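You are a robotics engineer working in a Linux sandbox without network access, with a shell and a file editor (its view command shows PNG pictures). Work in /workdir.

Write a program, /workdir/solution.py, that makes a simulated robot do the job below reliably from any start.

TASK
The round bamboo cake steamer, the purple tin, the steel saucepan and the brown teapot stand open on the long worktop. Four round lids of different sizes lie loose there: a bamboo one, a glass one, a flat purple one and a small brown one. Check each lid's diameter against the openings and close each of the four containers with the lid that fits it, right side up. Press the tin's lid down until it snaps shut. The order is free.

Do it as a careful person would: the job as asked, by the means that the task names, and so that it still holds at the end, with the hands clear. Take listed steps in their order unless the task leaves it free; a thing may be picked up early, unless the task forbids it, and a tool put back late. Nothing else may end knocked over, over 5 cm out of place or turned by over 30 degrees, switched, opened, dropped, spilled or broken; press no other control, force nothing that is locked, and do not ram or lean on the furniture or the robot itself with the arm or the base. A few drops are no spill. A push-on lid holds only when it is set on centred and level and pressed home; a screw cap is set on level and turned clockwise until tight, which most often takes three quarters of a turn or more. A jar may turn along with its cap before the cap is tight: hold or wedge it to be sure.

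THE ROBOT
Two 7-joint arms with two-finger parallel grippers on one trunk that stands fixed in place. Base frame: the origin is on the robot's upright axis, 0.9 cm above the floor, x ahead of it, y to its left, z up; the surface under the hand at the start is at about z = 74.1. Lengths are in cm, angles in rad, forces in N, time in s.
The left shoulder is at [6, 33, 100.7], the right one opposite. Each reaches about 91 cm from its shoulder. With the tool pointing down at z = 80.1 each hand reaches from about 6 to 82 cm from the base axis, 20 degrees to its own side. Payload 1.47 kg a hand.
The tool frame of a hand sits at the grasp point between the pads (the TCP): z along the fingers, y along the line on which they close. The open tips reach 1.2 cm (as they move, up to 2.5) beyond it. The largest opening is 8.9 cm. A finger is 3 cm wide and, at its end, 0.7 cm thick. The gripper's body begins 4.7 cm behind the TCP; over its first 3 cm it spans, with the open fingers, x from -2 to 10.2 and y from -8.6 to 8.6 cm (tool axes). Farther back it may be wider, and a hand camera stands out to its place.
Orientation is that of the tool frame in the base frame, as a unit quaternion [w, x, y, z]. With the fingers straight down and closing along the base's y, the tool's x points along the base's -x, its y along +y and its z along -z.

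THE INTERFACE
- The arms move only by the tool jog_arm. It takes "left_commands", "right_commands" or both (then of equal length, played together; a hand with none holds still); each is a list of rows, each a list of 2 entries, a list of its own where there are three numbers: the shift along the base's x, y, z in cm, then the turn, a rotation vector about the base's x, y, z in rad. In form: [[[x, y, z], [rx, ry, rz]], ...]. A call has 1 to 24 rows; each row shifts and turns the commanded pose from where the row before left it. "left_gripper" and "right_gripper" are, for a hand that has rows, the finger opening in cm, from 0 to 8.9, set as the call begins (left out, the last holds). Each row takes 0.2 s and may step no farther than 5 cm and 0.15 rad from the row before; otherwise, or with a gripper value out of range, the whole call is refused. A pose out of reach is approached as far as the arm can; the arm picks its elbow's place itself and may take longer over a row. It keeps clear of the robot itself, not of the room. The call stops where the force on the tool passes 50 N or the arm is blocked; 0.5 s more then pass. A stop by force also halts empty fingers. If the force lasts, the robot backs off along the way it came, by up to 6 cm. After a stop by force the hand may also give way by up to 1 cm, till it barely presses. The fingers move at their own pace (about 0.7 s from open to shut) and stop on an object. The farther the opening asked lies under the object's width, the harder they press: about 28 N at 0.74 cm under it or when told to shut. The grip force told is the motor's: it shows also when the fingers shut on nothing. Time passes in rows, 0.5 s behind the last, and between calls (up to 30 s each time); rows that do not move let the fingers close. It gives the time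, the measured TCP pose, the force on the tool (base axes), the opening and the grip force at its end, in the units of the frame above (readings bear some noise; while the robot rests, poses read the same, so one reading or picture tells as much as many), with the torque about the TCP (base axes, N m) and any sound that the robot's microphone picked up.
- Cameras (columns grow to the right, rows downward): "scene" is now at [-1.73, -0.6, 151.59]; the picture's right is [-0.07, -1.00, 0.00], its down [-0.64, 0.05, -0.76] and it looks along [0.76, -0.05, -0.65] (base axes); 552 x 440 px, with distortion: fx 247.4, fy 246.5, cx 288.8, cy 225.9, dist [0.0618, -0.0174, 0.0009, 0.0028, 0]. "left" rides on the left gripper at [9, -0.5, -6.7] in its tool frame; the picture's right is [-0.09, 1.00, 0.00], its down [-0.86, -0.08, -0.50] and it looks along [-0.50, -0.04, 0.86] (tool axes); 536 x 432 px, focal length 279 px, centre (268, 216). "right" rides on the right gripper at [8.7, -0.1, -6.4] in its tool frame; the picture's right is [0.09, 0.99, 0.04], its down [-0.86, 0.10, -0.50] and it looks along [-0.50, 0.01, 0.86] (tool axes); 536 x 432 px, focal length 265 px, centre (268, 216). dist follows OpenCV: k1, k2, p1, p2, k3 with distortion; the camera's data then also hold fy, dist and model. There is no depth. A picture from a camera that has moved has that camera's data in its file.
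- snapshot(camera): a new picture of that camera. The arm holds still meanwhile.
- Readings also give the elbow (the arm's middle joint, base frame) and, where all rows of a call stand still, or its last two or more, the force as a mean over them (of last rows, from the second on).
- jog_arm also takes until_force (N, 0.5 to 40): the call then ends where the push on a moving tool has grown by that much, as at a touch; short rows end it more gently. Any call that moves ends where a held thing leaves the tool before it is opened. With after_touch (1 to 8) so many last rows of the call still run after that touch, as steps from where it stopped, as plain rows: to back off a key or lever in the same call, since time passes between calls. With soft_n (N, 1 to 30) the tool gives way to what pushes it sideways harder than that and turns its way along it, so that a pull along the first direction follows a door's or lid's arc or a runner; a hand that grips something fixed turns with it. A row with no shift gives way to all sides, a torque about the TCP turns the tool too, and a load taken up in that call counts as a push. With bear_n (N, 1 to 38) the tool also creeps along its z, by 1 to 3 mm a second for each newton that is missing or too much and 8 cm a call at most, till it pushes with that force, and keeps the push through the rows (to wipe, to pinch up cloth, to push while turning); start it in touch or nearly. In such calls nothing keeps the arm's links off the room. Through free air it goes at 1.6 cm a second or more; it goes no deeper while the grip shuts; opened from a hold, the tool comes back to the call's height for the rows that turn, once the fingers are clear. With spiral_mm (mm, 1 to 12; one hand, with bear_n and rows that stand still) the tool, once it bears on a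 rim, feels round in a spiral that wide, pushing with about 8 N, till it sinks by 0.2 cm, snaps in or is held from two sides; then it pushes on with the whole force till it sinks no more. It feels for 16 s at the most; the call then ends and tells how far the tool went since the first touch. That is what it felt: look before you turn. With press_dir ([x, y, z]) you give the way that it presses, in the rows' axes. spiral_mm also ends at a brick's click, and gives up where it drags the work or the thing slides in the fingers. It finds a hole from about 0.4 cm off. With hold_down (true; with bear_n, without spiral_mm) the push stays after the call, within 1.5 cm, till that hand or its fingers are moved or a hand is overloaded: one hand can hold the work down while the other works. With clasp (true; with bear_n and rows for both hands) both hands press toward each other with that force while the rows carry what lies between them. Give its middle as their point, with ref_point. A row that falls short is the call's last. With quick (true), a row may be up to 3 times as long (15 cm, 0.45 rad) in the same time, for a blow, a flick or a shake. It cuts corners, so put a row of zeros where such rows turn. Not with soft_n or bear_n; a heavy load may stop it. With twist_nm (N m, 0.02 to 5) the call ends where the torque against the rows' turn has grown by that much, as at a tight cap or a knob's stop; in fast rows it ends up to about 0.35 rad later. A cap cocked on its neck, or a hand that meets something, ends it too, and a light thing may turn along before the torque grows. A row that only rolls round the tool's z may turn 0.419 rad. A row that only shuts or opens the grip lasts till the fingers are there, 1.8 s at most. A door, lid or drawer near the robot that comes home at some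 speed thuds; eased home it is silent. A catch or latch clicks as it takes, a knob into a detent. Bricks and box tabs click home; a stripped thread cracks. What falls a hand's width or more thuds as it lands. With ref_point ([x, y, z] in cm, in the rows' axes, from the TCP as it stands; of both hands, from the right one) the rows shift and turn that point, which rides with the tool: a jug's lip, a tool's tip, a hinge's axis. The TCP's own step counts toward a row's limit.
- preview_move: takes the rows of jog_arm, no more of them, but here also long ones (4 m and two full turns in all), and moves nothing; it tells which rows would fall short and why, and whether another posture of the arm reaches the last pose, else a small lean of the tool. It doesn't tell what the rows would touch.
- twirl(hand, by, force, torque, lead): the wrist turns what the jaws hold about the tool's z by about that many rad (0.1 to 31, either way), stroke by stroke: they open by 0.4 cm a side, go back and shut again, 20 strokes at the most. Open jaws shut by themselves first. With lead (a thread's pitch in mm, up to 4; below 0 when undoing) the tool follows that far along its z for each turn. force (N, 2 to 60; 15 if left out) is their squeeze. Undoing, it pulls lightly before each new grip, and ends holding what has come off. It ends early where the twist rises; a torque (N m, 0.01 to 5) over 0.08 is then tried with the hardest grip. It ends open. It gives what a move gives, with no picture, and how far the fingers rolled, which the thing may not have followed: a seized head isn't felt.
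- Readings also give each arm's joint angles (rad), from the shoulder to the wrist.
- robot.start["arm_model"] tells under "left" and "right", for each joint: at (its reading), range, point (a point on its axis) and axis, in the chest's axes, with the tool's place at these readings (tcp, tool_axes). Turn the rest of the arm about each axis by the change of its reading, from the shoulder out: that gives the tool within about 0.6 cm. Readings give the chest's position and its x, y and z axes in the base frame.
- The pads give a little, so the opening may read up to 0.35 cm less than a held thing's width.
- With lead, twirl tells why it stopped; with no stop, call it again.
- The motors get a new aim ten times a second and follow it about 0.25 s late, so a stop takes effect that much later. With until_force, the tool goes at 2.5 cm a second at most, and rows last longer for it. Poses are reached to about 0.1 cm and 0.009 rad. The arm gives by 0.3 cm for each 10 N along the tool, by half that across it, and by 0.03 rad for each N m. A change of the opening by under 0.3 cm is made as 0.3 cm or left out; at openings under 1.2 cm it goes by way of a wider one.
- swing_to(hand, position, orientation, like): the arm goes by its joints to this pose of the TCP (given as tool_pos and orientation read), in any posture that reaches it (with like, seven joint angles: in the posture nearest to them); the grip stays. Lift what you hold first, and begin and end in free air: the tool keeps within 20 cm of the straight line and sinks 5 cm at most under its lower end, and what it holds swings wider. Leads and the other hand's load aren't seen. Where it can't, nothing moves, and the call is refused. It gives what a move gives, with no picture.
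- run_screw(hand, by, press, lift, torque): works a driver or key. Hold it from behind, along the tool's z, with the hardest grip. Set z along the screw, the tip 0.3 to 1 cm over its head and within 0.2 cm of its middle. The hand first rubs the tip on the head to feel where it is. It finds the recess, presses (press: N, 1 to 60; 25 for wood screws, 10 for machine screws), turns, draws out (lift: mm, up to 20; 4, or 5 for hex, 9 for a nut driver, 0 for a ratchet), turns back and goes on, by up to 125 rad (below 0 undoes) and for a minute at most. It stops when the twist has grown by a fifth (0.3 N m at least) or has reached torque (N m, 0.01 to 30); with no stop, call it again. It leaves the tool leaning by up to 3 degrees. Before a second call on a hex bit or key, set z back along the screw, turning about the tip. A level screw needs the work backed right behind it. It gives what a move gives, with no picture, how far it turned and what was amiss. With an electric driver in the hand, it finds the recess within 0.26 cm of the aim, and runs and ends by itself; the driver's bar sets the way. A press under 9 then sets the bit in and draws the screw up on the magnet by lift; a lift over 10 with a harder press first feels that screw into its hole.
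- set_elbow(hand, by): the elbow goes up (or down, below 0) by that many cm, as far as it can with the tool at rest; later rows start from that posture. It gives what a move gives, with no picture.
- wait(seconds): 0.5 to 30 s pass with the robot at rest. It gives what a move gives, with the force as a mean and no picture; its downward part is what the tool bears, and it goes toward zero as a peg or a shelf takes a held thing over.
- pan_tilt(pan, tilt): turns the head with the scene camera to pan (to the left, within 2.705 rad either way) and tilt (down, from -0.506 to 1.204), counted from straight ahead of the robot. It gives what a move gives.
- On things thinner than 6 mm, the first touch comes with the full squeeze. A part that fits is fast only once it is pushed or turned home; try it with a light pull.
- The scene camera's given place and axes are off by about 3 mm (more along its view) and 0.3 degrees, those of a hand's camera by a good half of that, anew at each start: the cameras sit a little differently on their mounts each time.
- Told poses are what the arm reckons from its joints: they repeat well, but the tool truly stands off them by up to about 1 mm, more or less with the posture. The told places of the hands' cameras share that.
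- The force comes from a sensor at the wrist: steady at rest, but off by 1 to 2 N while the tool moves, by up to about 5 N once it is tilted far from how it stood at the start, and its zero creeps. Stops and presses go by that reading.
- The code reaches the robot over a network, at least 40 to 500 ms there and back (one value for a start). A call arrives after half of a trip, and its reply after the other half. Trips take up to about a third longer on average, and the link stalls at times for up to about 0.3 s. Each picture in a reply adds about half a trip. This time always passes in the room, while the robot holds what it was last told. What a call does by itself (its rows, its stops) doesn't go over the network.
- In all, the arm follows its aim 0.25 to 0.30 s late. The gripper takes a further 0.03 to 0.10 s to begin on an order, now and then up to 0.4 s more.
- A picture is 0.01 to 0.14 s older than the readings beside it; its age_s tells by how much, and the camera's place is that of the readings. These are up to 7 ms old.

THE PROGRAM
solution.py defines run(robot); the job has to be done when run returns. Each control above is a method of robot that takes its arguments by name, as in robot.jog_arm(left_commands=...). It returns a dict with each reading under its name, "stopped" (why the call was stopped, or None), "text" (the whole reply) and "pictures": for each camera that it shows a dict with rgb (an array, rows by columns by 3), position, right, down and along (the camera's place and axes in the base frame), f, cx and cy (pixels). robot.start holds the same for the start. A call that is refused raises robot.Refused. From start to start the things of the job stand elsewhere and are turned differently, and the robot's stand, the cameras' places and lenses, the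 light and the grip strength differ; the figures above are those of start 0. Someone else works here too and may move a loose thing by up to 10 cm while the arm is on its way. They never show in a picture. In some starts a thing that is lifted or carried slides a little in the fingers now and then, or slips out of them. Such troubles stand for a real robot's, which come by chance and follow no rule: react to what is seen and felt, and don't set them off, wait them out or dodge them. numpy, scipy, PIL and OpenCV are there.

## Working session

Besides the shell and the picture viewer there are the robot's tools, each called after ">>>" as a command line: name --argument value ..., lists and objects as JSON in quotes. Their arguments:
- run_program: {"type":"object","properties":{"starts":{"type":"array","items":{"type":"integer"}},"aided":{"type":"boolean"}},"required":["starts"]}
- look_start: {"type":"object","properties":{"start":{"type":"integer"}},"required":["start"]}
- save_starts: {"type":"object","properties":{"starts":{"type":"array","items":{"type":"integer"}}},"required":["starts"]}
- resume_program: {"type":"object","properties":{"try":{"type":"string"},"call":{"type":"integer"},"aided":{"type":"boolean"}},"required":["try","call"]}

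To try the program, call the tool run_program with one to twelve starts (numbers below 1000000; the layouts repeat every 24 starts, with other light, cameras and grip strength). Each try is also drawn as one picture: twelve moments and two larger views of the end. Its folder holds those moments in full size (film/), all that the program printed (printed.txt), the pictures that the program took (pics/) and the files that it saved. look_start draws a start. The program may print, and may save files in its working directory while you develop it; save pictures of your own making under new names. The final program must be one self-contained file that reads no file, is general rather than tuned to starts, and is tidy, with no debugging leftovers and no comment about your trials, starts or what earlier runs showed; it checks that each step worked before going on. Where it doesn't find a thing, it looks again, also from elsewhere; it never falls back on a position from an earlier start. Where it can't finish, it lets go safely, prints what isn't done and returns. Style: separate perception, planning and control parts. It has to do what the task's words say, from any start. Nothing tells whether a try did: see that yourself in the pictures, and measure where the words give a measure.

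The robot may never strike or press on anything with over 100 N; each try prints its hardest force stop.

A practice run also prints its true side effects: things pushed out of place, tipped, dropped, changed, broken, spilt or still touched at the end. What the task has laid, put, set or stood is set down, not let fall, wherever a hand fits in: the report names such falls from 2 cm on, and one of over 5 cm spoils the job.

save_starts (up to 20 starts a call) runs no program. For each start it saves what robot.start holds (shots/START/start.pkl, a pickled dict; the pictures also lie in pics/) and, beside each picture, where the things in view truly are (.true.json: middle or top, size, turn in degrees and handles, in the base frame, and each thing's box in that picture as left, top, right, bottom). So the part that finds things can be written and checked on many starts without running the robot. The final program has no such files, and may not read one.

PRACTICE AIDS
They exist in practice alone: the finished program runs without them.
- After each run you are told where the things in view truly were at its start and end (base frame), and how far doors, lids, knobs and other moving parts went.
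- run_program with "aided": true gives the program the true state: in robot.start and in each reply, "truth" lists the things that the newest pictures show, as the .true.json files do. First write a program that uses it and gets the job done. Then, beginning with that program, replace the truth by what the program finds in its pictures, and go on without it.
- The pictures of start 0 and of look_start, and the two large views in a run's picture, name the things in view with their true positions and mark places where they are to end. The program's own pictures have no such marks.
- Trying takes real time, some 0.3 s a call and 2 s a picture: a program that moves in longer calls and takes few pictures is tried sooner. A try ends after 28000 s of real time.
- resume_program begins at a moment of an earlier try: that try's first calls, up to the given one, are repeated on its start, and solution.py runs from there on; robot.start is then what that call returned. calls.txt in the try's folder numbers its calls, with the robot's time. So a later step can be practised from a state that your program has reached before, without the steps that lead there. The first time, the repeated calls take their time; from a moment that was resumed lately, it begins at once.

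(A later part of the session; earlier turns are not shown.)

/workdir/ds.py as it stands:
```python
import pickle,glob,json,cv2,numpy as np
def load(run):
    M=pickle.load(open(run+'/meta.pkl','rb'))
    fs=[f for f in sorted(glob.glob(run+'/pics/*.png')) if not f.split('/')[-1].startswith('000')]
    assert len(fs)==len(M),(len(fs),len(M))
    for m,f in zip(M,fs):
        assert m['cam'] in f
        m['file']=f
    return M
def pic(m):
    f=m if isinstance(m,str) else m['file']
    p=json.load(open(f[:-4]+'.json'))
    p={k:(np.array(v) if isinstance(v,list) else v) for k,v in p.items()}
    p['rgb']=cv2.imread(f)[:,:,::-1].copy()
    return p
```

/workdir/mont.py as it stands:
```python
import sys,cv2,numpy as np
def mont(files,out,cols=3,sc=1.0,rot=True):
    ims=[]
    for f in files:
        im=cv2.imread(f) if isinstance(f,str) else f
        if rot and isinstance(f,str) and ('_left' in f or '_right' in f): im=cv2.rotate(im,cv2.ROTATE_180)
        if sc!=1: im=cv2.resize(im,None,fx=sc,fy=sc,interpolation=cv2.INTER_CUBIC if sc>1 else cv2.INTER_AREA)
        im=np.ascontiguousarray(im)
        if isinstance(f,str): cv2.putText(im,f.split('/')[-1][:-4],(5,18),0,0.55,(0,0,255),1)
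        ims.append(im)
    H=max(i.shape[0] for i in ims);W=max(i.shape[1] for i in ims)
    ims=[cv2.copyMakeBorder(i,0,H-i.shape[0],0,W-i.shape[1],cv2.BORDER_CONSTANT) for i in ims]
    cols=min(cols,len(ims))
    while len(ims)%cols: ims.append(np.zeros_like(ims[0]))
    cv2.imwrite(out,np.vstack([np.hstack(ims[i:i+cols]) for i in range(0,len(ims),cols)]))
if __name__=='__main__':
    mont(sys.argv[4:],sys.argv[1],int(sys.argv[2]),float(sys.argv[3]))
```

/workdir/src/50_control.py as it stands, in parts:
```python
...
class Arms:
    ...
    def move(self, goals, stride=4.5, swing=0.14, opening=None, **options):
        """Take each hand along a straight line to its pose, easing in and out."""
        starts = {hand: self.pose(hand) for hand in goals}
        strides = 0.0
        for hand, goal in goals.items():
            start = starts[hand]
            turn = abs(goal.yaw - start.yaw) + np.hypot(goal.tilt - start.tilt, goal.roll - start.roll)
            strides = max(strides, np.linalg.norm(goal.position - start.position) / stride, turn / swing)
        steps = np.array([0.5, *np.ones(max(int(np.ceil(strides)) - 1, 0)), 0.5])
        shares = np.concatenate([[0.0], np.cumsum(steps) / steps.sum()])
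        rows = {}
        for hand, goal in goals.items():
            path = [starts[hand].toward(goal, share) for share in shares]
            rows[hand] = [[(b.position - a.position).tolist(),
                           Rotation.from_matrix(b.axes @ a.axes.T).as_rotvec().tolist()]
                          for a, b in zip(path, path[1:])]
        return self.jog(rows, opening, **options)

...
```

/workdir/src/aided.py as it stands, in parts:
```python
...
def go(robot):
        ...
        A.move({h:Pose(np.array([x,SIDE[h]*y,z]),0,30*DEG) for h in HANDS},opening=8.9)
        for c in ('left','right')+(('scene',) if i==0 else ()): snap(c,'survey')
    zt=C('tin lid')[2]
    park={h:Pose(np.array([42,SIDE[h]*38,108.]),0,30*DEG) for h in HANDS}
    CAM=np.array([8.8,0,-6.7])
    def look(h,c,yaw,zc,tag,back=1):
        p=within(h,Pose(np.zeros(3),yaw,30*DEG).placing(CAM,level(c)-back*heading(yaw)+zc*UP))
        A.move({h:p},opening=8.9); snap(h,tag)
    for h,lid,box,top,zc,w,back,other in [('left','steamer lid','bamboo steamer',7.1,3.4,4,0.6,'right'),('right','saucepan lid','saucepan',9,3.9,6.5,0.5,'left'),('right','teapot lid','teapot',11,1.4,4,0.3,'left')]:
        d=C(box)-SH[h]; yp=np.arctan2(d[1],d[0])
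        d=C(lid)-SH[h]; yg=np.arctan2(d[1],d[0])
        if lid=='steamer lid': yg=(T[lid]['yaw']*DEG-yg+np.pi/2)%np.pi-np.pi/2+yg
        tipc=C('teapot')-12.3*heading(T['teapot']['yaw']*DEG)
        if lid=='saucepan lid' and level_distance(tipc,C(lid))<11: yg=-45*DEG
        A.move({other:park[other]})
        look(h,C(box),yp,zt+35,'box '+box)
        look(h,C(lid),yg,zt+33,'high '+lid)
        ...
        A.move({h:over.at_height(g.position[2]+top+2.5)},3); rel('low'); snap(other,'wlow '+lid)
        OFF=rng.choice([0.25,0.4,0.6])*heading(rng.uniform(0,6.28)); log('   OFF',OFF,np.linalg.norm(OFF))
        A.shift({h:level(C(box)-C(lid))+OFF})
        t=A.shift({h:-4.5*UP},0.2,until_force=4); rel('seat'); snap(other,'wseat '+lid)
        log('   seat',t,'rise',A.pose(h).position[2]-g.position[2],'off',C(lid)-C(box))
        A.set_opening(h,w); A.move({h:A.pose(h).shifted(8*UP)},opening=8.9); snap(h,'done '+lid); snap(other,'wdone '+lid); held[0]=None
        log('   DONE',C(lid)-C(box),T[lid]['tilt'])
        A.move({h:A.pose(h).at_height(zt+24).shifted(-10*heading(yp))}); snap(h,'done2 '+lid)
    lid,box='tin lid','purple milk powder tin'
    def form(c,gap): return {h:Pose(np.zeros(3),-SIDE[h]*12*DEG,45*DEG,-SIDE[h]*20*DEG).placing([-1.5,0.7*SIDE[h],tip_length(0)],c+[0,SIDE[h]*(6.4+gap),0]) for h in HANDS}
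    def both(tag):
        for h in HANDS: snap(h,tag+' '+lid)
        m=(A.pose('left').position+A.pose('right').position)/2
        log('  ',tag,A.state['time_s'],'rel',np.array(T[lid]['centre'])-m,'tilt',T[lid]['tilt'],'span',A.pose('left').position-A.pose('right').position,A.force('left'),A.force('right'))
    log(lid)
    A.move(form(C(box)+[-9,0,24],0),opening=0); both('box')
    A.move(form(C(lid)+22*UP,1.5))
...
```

```bash
cd /workdir; for s in 4 5 6 7 9 10 11 26; do echo == $s; grep -h "!!\|MOVED\|DONE\|OFF\|SHORT\|seat True\|seat False\|   off" runs/011_start$s/log.txt | cut -c1-170 | sed 's/the commanded pose is now the measured one//; s/\(\.[0-9][0-9]\)[0-9]*/\1/g' | tr '\n' ' ' | sed 's/ OFF/\nOFF/g; s/  */ /g'; echo; done; grep press runs/011_start11/log.txt | tail -3;  grep press runs/011_start9/log.txt | tail -3; grep -A3 "teapot lid touch" runs/011_start6/log.txt; python3 - <<'E'
from ds import *
m=load('runs/011_start26')[-1]; print(m['tag'],{k:v for k,v in m['state'].items() if 'right_' in k})
E
```

```text
== 4
 
OFF [-0.19 0.16 0. ] 0.25 seat True rise 6.31 off [-0.2 0.1 6.3] DONE [-0.2 0.1 6.3] 0 
OFF [0.36 0.17 0. ] 0.4 seat True rise 9.18 off [0.36 0.15 9.1 ] DONE [-0.15 0.03 8.6 ] 0 
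OFF [ 0.25 -0.02 0. ] 0.25 seat True rise 11.43 off [ 0.31 -0.01 11.3 ] DONE [ 0.21 0.09 10.9 ] 0 
OFF [ 0.05 -0.14 0. ] 0.15 seat True [ 0.1 -0.2 16. ] 0 DONE [ 0.1 -0.2 16. ] 0 !! 234.4 None stopped in row 3 (right hand): the arm was blocked; [] 
== 5
 !! 31.7 None stopped in row 3 (left hand): the held thing left the tool; [] 
== 6
 
OFF [-0.6 0.07 0. ] 0.6 seat True rise 7.03 off [-0.6 0.1 6.8] DONE [-0.5 0.1 6.3] 3 
OFF [0.04 0.4 0. ] 0.4 seat True rise 9.01 off [0.06 0.27 9. ] DONE [0.06 0.07 8.6 ] 0 !! 107.8 None stopped in row 1 (right hand): the held thing left the tool; [] 
== 7
 !! 34.6 None stopped in row 3 (left hand): the held thing left the tool; [] 
== 9
 
OFF [-0.6 0.03 0. ] 0.6 seat True rise 6.93 off [-0.7 0.1 6.7] DONE [-0.6 0.1 6.3] 3 
OFF [-0.19 -0.16 0. ] 0.25 seat True rise 8.67 off [-0.11 -0.16 8.6 ] DONE [-0.11 -0.16 8.6 ] 0 
OFF [ 0.6 -0.06 0. ] 0.6 seat True rise 11.54 off [ 0.54 0.07 11.5 ] DONE [ 0.24 -0.03 10.3 ] 7 
OFF [ 0.24 -0.08 0. ] 0.25 seat True [ 0.2 -0.3 16. ] 4 DONE [ 0.2 -0.3 15.6] 5 !! 238.4 None stopped in row 3 (left hand): the arm was blocked; [] 
== 10
 MOVED 21.5 near2 steamer lid steamer lid [54.2, 35.5, 76.6] [58.4, 31.7, 76.6] 0 123.0 123.0 
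OFF [-0.48 0.37 0. ] 0.6 seat True rise 6.87 off [-0.4 0.5 6.3] DONE [-0.5 0.4 6.1] 3 
OFF [-0.33 -0.5 0. ] 0.6 seat True rise 9.25 off [-0.32 -0.61 9. ] DONE [-0.42 -0.51 8.2 ] 3 
OFF [-0.53 -0.29 0. ] 0.6 seat True rise 11.56 off [-0.46 -0.2 11.4 ] DONE [-0.26 -0. 10.1 ] 8 !! 183.9 None None ["right hand out of reach, approached as far as the arm can: row 2 (row 2: the arm can't take that pose from this posture; short by 0.7 cm and 0.0 r SHORT [ 0.17 15.53 0.91] !! 184.8 None None ["right hand out of reach, approached as far as the arm can: row 1 (row 1: the arm can't take that pose from this posture; short by 0.6 cm and 0.0 r SHORT [ 0.11 15.47 1.61] !! 196.7 None None ['right hand out of reach, approached as far as the arm can: row 12 (row 12: the arm is stretched; short by 0.6 cm and 0.0 rad)'] SHORT [ 0.99 15.41 1.26] !! 197.7 None None ['right hand out of reach, approached as far as the arm can: row 1 (row 1: the arm is stretched; short by 0.1 cm and 0.0 rad)'] SHORT [ 1.12 15.39 1.22] 
OFF [0.07 0.13 0. ] 0.15 seat True [ 0.1 0.2 15.8] 4 DONE [ 0. 0. 16.] 0 !! 216.9 None None ['right hand out of reach, approached as far as the arm can: row 3 (row 3: the arm is stretched; short by 3.3 cm and 0.10 rad)'] 
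== 11
 MOVED 20.5 near2 steamer lid steamer lid [53.7, 34.4, 77.9] [57.9, 38.6, 77.9] 0 130.0 130.0 MOVED 23.2 near steamer lid steamer lid [57.9, 38.6, 77.9] [60.0, 40.8, 77.9] 0 130.0 130.0 
OFF [0.17 0.57 0. ] 0.60 seat True rise 6.86 off [0.2 0.6 6.2] DONE [0.2 0.6 6.2] 3 
OFF [-0.09 0.23 0. ] 0.24 seat True rise 8.80 off [0.02 0.07 8.8 ] DONE [0.03 0.04 8.6 ] 0 
OFF [-0.36 -0.18 0. ] 0.40 seat True rise 11.01 off [-0.25 -0.13 10.9 ] DONE [ 0.05 0.27 10.9 ] 0 
OFF [-0.25 -0.05 0. ] 0.25 seat True [ 0. 0. 16.1] 0 DONE [ 0. 0. 16.1] 0 !! 228.8 snap None [] off [2.8 1.2 8.6] [-0.14 -0.03 -0.12] DONE [ 0. 0. 15.9] 0 
== 26
 
OFF [-0.23 0.11 0. ] 0.25 seat True rise 6.25 off [-0.2 0.1 6.3] DONE [-0.2 0.1 6.3] 0 
OFF [-0.53 -0.28 0. ] 0.6 seat True rise 9.18 off [-0.53 -0.42 8.8 ] DONE [-0.43 -0.32 8.2 ] 3 !! 96.3 None stopped in row 4 (right hand): the arm was blocked (forearm on something outside); ['the right forearm leant on 
   press 34 [-3.1 -0.9 18.2] [-0.02  0.01 -0.1 ] None
   press 34 [-2.4 -0.8 21.3] [-0.04  0.01 -0.11] None
   press 34 [-4.8 -2.2 24.3] [-0.09 -0.01 -0.21] snap
   press 28 [ 1.4  1.4 29. ] [-0.05  0.02 -0.07] None
   press 28 [-1.5  2.4 33.3] [-0.05  0.02 -0.07] None
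   press 28 [ 1.1  0.9 37.1] [-0.07  0.03 -0.07] None
teapot lid touch True corner z 1.8811293184097337 [ 2.9  -0.93 -2.19  1.78 -1.45  0.55  0.92]
   lift 107.2 rel [ 0.36  0.05 -5.8 ] tilt 2 w 1.94 F [-0.3  0.1  0.1]
   !! 107.8 None stopped in row 1 (right hand): the held thing left the tool; the commanded pose is now the measured one []
wdone saucepan lid {'right_tool_pos': [80.31, -15.52, 99.61], 'right_orientation': [-0.034, 0.959, 0.114, 0.258], 'right_force': [0.4, -0.3, 1.0], 'right_moment': [0.02, 0.13, 0.05], 'right_grip_width': 8.89, 'right_grip_force': 0.0, 'right_joint angles': [2.709, -1.215, -1.6, 1.124, -1.473, 1.225, 0.496], 'right_elbow': [33.22, -39.8, 110.81]}
```

```bash
cd /workdir; python3 mont.py v/a.png 2 1 runs/011_start26/film/11*png runs/011_start26/film/10*png
```

```text
(no output)
```

View /workdir/v/a.png

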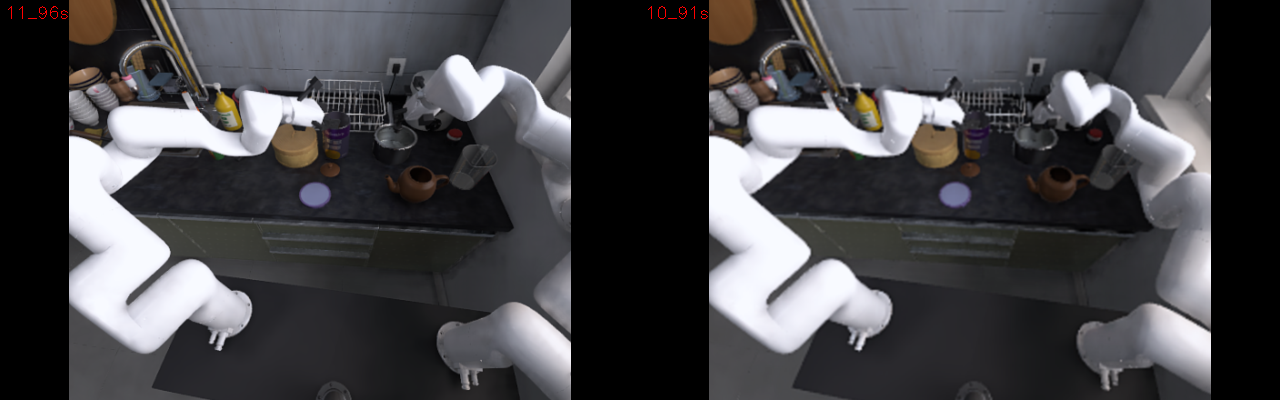

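```bash
cd /workdir; cat >> ds.py <<'E'
NAMES=['steamer lid','bamboo steamer','saucepan lid','saucepan','teapot lid','teapot','tin lid','purple milk powder tin']
def C(T,n):
    t=T[n]; c=np.array(t['centre'],float); c[2]=(t['foot_top_z'][0]+t['foot_top_z'][1]+t['centre'][2])/3-t['size'][2]/2 if t['tilt']==0 else t['centre'][2]-t['size'][2]/2
    if n=='saucepan':
        d=np.array(t['handles'][0])-c; d[2]=0; c=c-8.3*d/np.linalg.norm(d)
    if n=='teapot': a=np.radians(t['yaw']); c=c+0.4*np.array([np.cos(a),np.sin(a),0])
    return c
E
cat > rz.py <<'E'
from ds import *
runs=sorted(glob.glob('runs/009*')+glob.glob('runs/011*'))
RNG={'steamer lid':(7,11,-1,5),'bamboo steamer':(7,11,3,9),'saucepan lid':(6.5,10.5,-1.5,4.5),'saucepan':(6.5,10.5,6,12),'teapot lid':(1.5,5.5,-1.5,4.5),'teapot':(2,6,8,14),'tin lid':(4,8,-1.5,4.5),'purple milk powder tin':(4,8,13.5,19.5)}
out=[]
phi=np.arange(48)*2*np.pi/48; U=np.stack([np.cos(phi),np.sin(phi),0*phi],1)
acc={n:0 for n in NAMES}
for r in runs:
    for m in load(r):
        if m['cam']=='scene' or m['tag'].split()[0] not in('survey','box','high','near','wahead','ahead'): continue
        p=pic(m); g=cv2.GaussianBlur(p['rgb'].astype(np.float32),(0,0),0.6)
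        gx=cv2.Sobel(g,-1,1,0)/8; gy=cv2.Sobel(g,-1,0,1)/8
        R=np.array([p['right'],p['down'],p['along']])
        def pr(X):
            q=(X-p['position'])@R.T; return q[...,:2]/q[...,2:]*p['f']+[p['cx']-.5,p['cy']-.5]
        for n in NAMES:
            c=C(m['truth'],n); a,b,z0,z1=RNG[n]
            u=pr(c+[0,0,(z0+z1)/2])
            if not(80<u[0]<456 and 50<u[1]<330) or np.linalg.norm(c+[0,0,(z0+z1)/2]-p['position'])>50: continue
            rr,zz=np.meshgrid(np.arange(a,b,0.05),np.arange(z1,z0,-0.1))
            X=c+rr[...,None,None]*U+zz[...,None,None]*np.array([0,0,1])
            P=pr(X).astype(np.float32).reshape(-1,48,2); Tn=pr(X+0.01*np.cross([0,0,1],U)).reshape(-1,48,2)-P; Tn/=np.linalg.norm(Tn,axis=-1,keepdims=True)
            e=np.linalg.norm(cv2.remap(gx,P,None,1)*Tn[...,1:]-cv2.remap(gy,P,None,1)*Tn[...,:1],axis=-1)
            acc[n]=acc[n]+((e/(e+25)).mean(1).reshape(rr.shape))**2
for n in NAMES:
    a,b,z0,z1=RNG[n]; s=acc[n]/acc[n].max()
    im=cv2.resize(cv2.applyColorMap((s*255).astype(np.uint8),cv2.COLORMAP_JET),(280,420),interpolation=cv2.INTER_LINEAR)
    for r in range(int(a)+1,int(b)+1): cv2.line(im,(int((r-a)*70+1.7),400),(int((r-a)*70+1.7),420),(255,255,255)); cv2.putText(im,str(r),(int((r-a)*70)+3,415),0,0.4,(255,255,255))
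    for z in range(int(z0),int(z1)+1): cv2.line(im,(0,int((z1-z)*70+3.5)),(20,int((z1-z)*70+3.5)),(255,255,255)); cv2.putText(im,str(z),(2,int((z1-z)*70)),0,0.4,(255,255,255))
    cv2.putText(im,n,(40,15),0,0.5,(255,255,255)); out.append(im)
    mx=(s==cv2.dilate(s,np.ones((7,5))))&(s>0.45)
    print(n,[(round(a+0.05*j,2),round(z1-0.1*i,1),round(float(s[i,j]),2)) for i,j in zip(*map(np.ndarray.tolist,np.nonzero(mx)))])
cv2.imwrite('v/a.png',np.vstack([np.hstack(out[:4]),np.hstack(out[4:])]))
E
time python3 rz.py
```

```text
steamer lid [(10.05, 3.0, 1.0)]
bamboo steamer [(10.1, 6.8, 1.0), (10.3, 3.8, 0.46)]
saucepan lid [(7.95, 1.1, 1.0), (9.0, 0.9, 0.99), (8.85, -1.4, 0.71)]
saucepan [(8.85, 9.3, 1.0)]
teapot lid [(4.3, 0.9, 1.0)]
teapot [(3.85, 11.8, 1.0)]
tin lid [(5.6, 1.5, 0.67), (6.3, 1.0, 1.0)]
purple milk powder tin [(5.8, 16.8, 1.0)]
real	0m19.501s
user	0m18.463s
sys	0m2.015s
```

View /workdir/v/a.png

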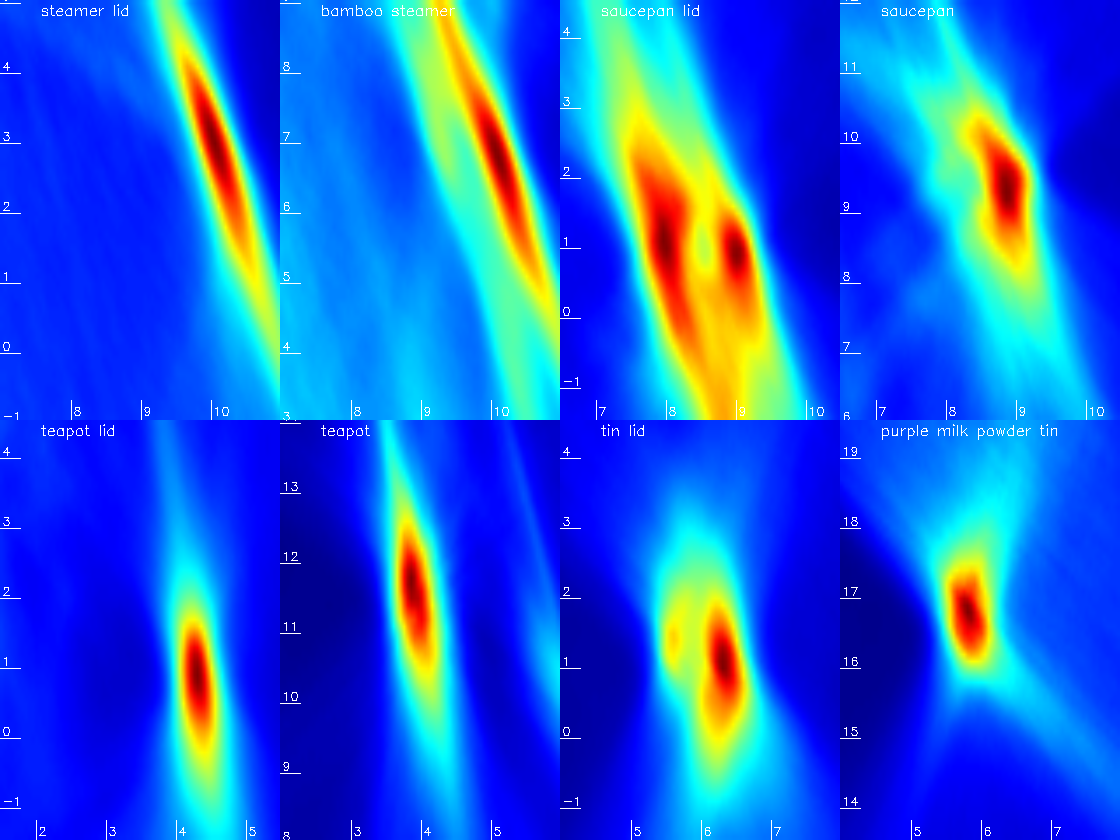

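```bash
cd /workdir; cat > polar.py <<'E'
from ds import *
rows=[]
spec=[('box bamboo steamer','bamboo steamer',9.6,7.1),('box saucepan','saucepan',8.6,9.3),('box teapot','teapot',4.0,11.7),('box tin lid','purple milk powder tin',5.8,16.8),('near saucepan lid','saucepan lid',8.5,1.1),('near steamer lid','steamer lid',9.8,3.0),('near tin lid','tin lid',6.0,1.2),('wlow steamer lid','bamboo steamer',9.6,7.1),('wlow saucepan lid','saucepan',8.6,9.3)]
for tag,n,r0,h in spec:
    ims=[]
    for r in ['runs/011_start4','runs/011_start9','runs/011_start10','runs/011_start11']:
        m=[m for m in load(r) if m['tag']==tag][0]; p=pic(m); c=C(m['truth'],n)
        ph,rr=np.meshgrid(np.linspace(0,2*np.pi,360),r0+np.arange(-60,60)*0.02)
        X=c+np.stack([rr*np.cos(ph),rr*np.sin(ph),0*rr+h],-1); q=(X-p['position'])@np.array([p['right'],p['down'],p['along']]).T
        im=cv2.remap(p['rgb'][:,:,::-1].copy(),(q[...,:2]/q[...,2:]*p['f']+[267.5,215.5]).astype(np.float32),None,cv2.INTER_CUBIC)
        for k in (10,35,60,85,110): im[k,:8]=(0,0,255)
        im[-2:]=255; im[:,-2:]=255; ims.append(im)
    row=np.hstack(ims); cv2.putText(row,f'{tag} r0={r0}',(12,14),0,0.45,(0,255,0)); rows.append(row)
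cv2.imwrite('v/a.png',np.vstack(rows))
from mont import mont
M=load('runs/011_start9')
mont([m['file'] for m in M if m['tag'].split()[0] in('wlow','slow','over')]+[m['file'] for m in load('runs/011_start4') if m['tag'].split()[0] in('slow','over')][::2],'v/b.png',4,0.8,False)
E
python3 polar.py
```

```text
(no output)
```

View /workdir/v/a.png

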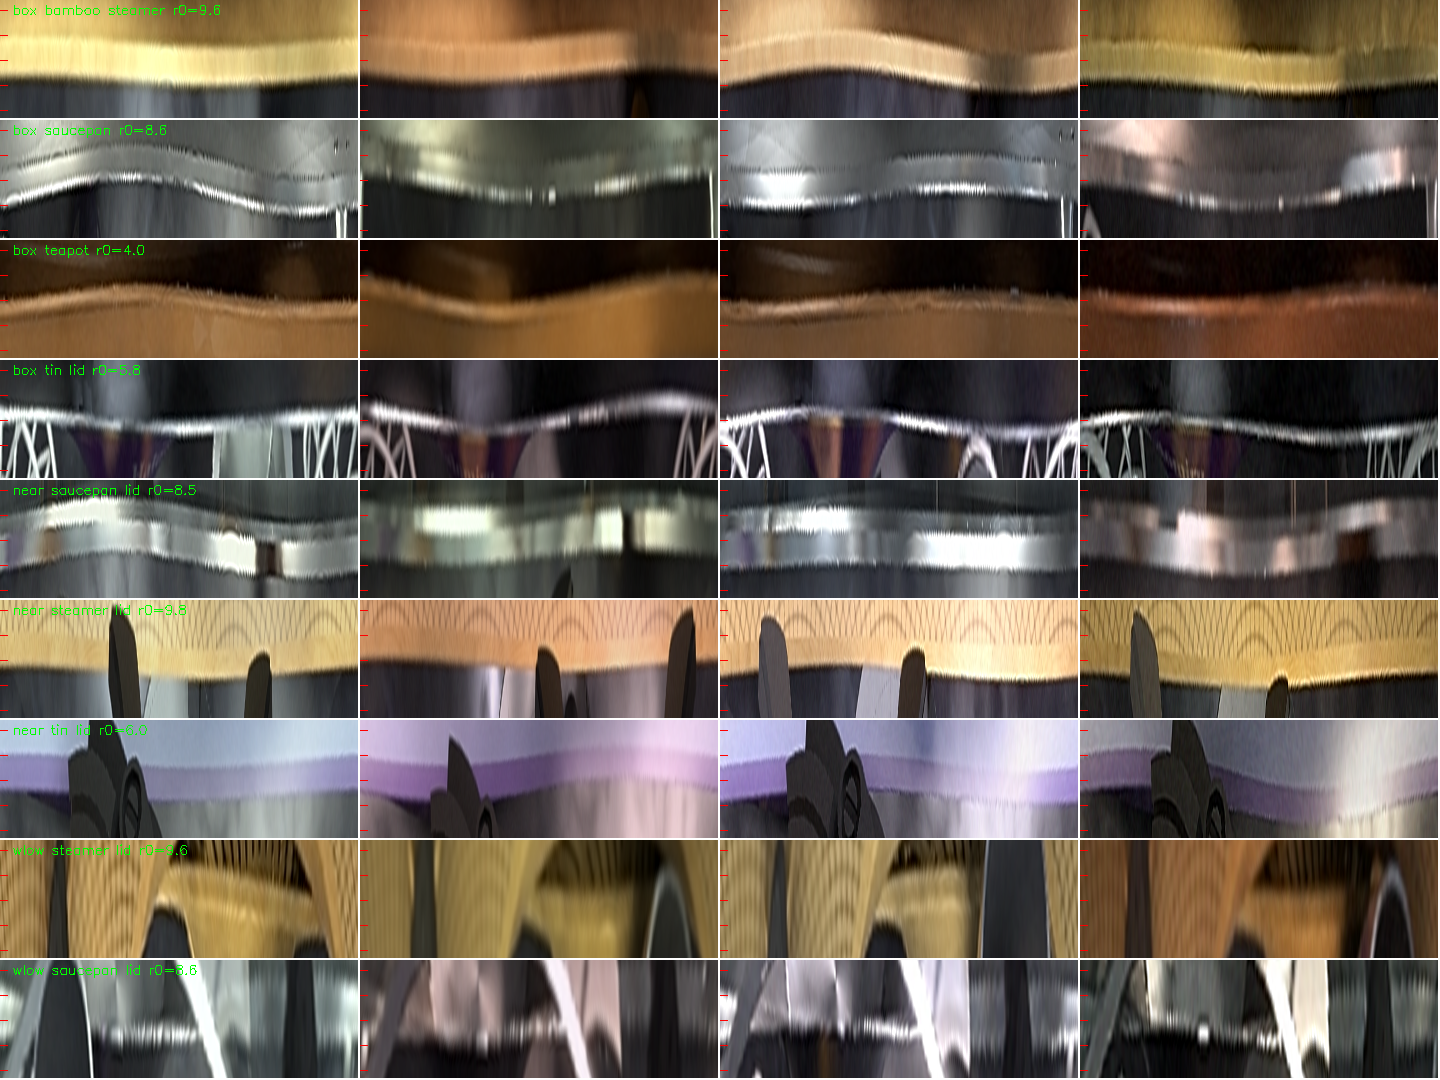

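View /workdir/v/b.png

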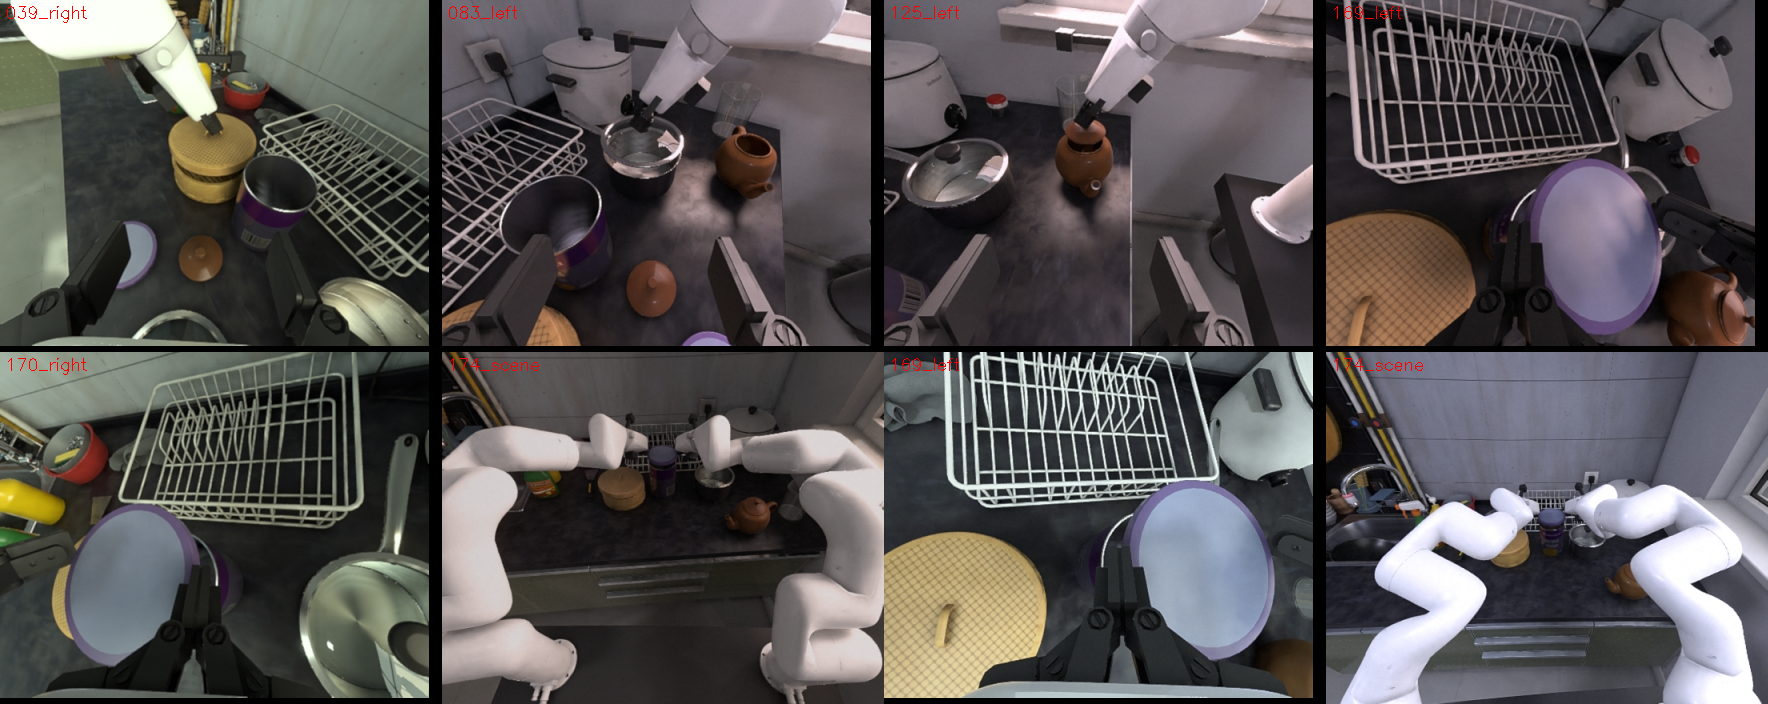

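```bash
cd /workdir; ls; ls src runs; cat src/10_head.py; cat src/50_control.py
```

```text
base.py
ds.py
e1.py
e2.py
e3.py
fk.py
mont.py
pics
polar.py
runs
rz.py
shots
solution.py
src
start0
tru.py
v
runs:
003_start0
004_start0
005_start0
006_start0
007_start8
009_start0
009_start1
009_start2
009_start3
010_start1
011_start10
011_start11
011_start26
011_start4
011_start5
011_start6
011_start7
011_start9

src:
10_head.py
50_control.py
aided.py
e4.py
"""Close a steamer, a tin, a saucepan and a teapot with the lids that fit them.

Everything is found as circles in the camera pictures. Lids with a handle or knob
are carried by one hand; the flat lid is clasped between both and then pressed home.
Lengths are in cm, angles in rad and forces in N, in the robot's base frame.
"""
from dataclasses import dataclass, field, replace

import cv2
import numpy as np
from scipy.optimize import least_squares, linear_sum_assignment
from scipy.spatial.transform import Rotation

DEG = np.pi / 180
UP = np.array([0.0, 0.0, 1.0])
HANDS = ("left", "right")
SIDE = {"left": 1.0, "right": -1.0}


class StepFailed(Exception):
    """A step did not have the effect that it should have had."""


def heading(angle):
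    """The level unit vector at this angle from straight ahead."""
    return np.array([np.cos(angle), np.sin(angle), 0.0])


def level(vector):
    """The vector without its vertical part."""
    return np.array([vector[0], vector[1], 0.0])


def level_distance(a, b):
    return float(np.hypot(a[0] - b[0], a[1] - b[1]))


# ------------------------------------------------------------------ the robot's shape

CAMERA_AHEAD = np.diag([1.0, -1.0, -1.0])    # fingers down, hand camera on the far side
HALF_FINGER = 1.5
FINGER_THICKNESS = 0.7
WIDE_OPEN = 8.9


@dataclass(frozen=True)
class Pose:
    """A hand's TCP: the fingers lean by tilt toward the heading yaw, and by roll to its left."""
    position: np.ndarray
    yaw: float
    tilt: float
    roll: float = 0.0

    @staticmethod
    def from_reading(position, quaternion):
        axes = Rotation.from_quat([*quaternion[1:], quaternion[0]]).as_matrix()
        yaw, roll, pitch = Rotation.from_matrix(axes @ CAMERA_AHEAD).as_euler("ZXY")
        return Pose(np.array(position, float), yaw, -pitch, roll)

    @property
    def axes(self):
        return Rotation.from_euler("ZXY", [self.yaw, self.roll, -self.tilt]).as_matrix() @ CAMERA_AHEAD

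    def shifted(self, shift):
        return replace(self, position=self.position + shift)

    def at_height(self, z):
        return self.shifted((z - self.position[2]) * UP)

    def toward(self, other, share):
        """The pose that lies this share of the way to the other one."""
        mine = (self.position, self.yaw, self.tilt, self.roll)
        theirs = (other.position, other.yaw, other.tilt, other.roll)
        return Pose(*(a + share * (b - a) for a, b in zip(mine, theirs)))

    def to_base(self, points):
        return np.asarray(points) @ self.axes.T + self.position

    def to_tool(self, points):
        return (np.asarray(points) - self.position) @ self.axes

    def placing(self, tool_point, place):
        """This pose, shifted so that a point given in the tool frame lies at the place."""
        return self.shifted(place - self.to_base(tool_point))


def tip_length(opening):
    """How far the finger tips reach beyond the TCP: they swing on links 5.5 cm long."""
    return np.sqrt(5.5 ** 2 - (opening / 2 - 0.9) ** 2) - 3.0


def lowest_tip(opening):
    """The point, in the tool frame, between the lower corners of a leaning hand's tips."""
    return np.array([-HALF_FINGER, 0.0, tip_length(opening)])


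def hand_balls(opening):
    """Fingers, linkage, body, camera and wrist as balls (x, y, z, radius) in the tool frame."""
    tip, half = tip_length(opening), opening / 2
    balls = [(9.0, 0, -7.6, 2.6), (6.0, 0, -10.5, 2.0), (-7.6, 0, -24.7, 6.0)]
    balls += [(0, 0, z, 4.4) for z in (-14.0, -18.0, -22.0, -26.0)]
    for side in (-1, 1):
        balls += [(x, side * (half + 0.4), tip - back, 0.8) for x in (-0.8, 0.8) for back in (0.7, 1.9, 3.1)]
        balls += [(0, side * (half + 1.0), tip - 2.6, 1.0), (0, side * (half + 1.3), tip - 4.4, 1.4),
                  (0, side * (half + 2.5), tip - 6.2, 1.7), (0, side * (half / 2 + 3.0), tip / 2 - 7.7, 1.8),
                  (0, side * (half / 2 + 1.4), tip / 2 - 6.3, 1.6), (0, side * 2.4, -10.5, 3.6)]
    return np.array(balls)


# ------------------------------------------------------------------ control

MAX_ROWS = 24
STILL = [[0.0, 0.0, 0.0], [0.0, 0.0, 0.0]]
CLASP_FORCE = 10.0


class FellShort(StepFailed):
    """An arm could not follow its rows."""


class Arms:
    """Moves the hands and keeps the robot's latest readings."""

    def __init__(self, robot):
        self.robot = robot
        self.state = robot.start

    def pose(self, hand):
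        return Pose.from_reading(self.state[hand + "_tool_pos"], self.state[hand + "_orientation"])

    def opening(self, hand):
        return self.state[hand + "_grip_width"]

    def force(self, hand):
        return np.array(self.state[hand + "_force"], float)

    def heard(self, *sounds):
        return any(sound in str(self.state.get("heard", "")) for sound in sounds)

    def picture(self, camera):
        return self.robot.snapshot(camera=camera)["pictures"][camera]

    def jog(self, rows, opening=None, **options):
        """Play each hand's rows. Tell whether an asked-for touch ended them; other stops fail."""
        for first in range(0, len(next(iter(rows.values()))), MAX_ROWS):
            arguments = {hand + "_commands": rows[hand][first:first + MAX_ROWS] for hand in rows}
            if opening is not None:
                arguments.update({hand + "_gripper": float(opening) for hand in rows})
            try:
                self.state = self.robot.jog_arm(**arguments, **options)
            except self.robot.Refused as refusal:
                raise StepFailed(f"a move was refused: {refusal}") from refusal
            stopped = self.state["stopped"]
            if stopped and "as was asked" in stopped:
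                return True
            if stopped:
                raise StepFailed(stopped)
            if "out of reach" in self.state["text"]:
                raise FellShort("a pose was out of reach")
        return False

    def move(self, goals, stride=4.5, swing=0.14, opening=None, **options):
        """Take each hand along a straight line to its pose, easing in and out."""
        starts = {hand: self.pose(hand) for hand in goals}
        strides = 0.0
        for hand, goal in goals.items():
            start = starts[hand]
            turn = abs(goal.yaw - start.yaw) + np.hypot(goal.tilt - start.tilt, goal.roll - start.roll)
            strides = max(strides, np.linalg.norm(goal.position - start.position) / stride, turn / swing)
        steps = np.array([0.5, *np.ones(max(int(np.ceil(strides)) - 1, 0)), 0.5])
        shares = np.concatenate([[0.0], np.cumsum(steps) / steps.sum()])
        rows = {}
        for hand, goal in goals.items():
            path = [starts[hand].toward(goal, share) for share in shares]
            rows[hand] = [[(b.position - a.position).tolist(),
                           Rotation.from_matrix(b.axes @ a.axes.T).as_rotvec().tolist()]
                          for a, b in zip(path, path[1:])]
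        return self.jog(rows, opening, **options)

    def shift(self, shifts, stride=4.5, **options):
        """Shift each hand without turning it."""
        count = max(int(np.ceil(max(map(np.linalg.norm, shifts.values())) / stride)), 1)
        return self.jog({hand: [[(np.asarray(shift) / count).tolist(), STILL[1]]] * count
                         for hand, shift in shifts.items()}, **options)

    def set_opening(self, hand, opening):
        self.jog({hand: [STILL] * 4}, opening)

    def turn_cameras_ahead(self):
        """Roll both wrists, each the way that its joint allows, till the cameras lead."""
        turns = {hand: SIDE[hand] * ((np.pi / 2 - SIDE[hand] * self.pose(hand).yaw) % (2 * np.pi) - np.pi / 2)
                 for hand in HANDS}
        count = max(int(np.ceil(max(map(abs, turns.values())) / 0.145)), 1)
        self.jog({hand: [[STILL[0], [0.0, 0.0, turn / count]]] * count for hand, turn in turns.items()})

    def clasp(self, shift, rows, **options):
        """Press both hands toward each other while they shift what lies between them."""
        row = [(np.asarray(shift, float) / rows).tolist(), STILL[1]]
        middle = (self.pose("left").position - self.pose("right").position) / 2
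        return self.jog({hand: [row] * rows for hand in HANDS},
                        clasp=True, bear_n=CLASP_FORCE, ref_point=middle.tolist(), **options)
```

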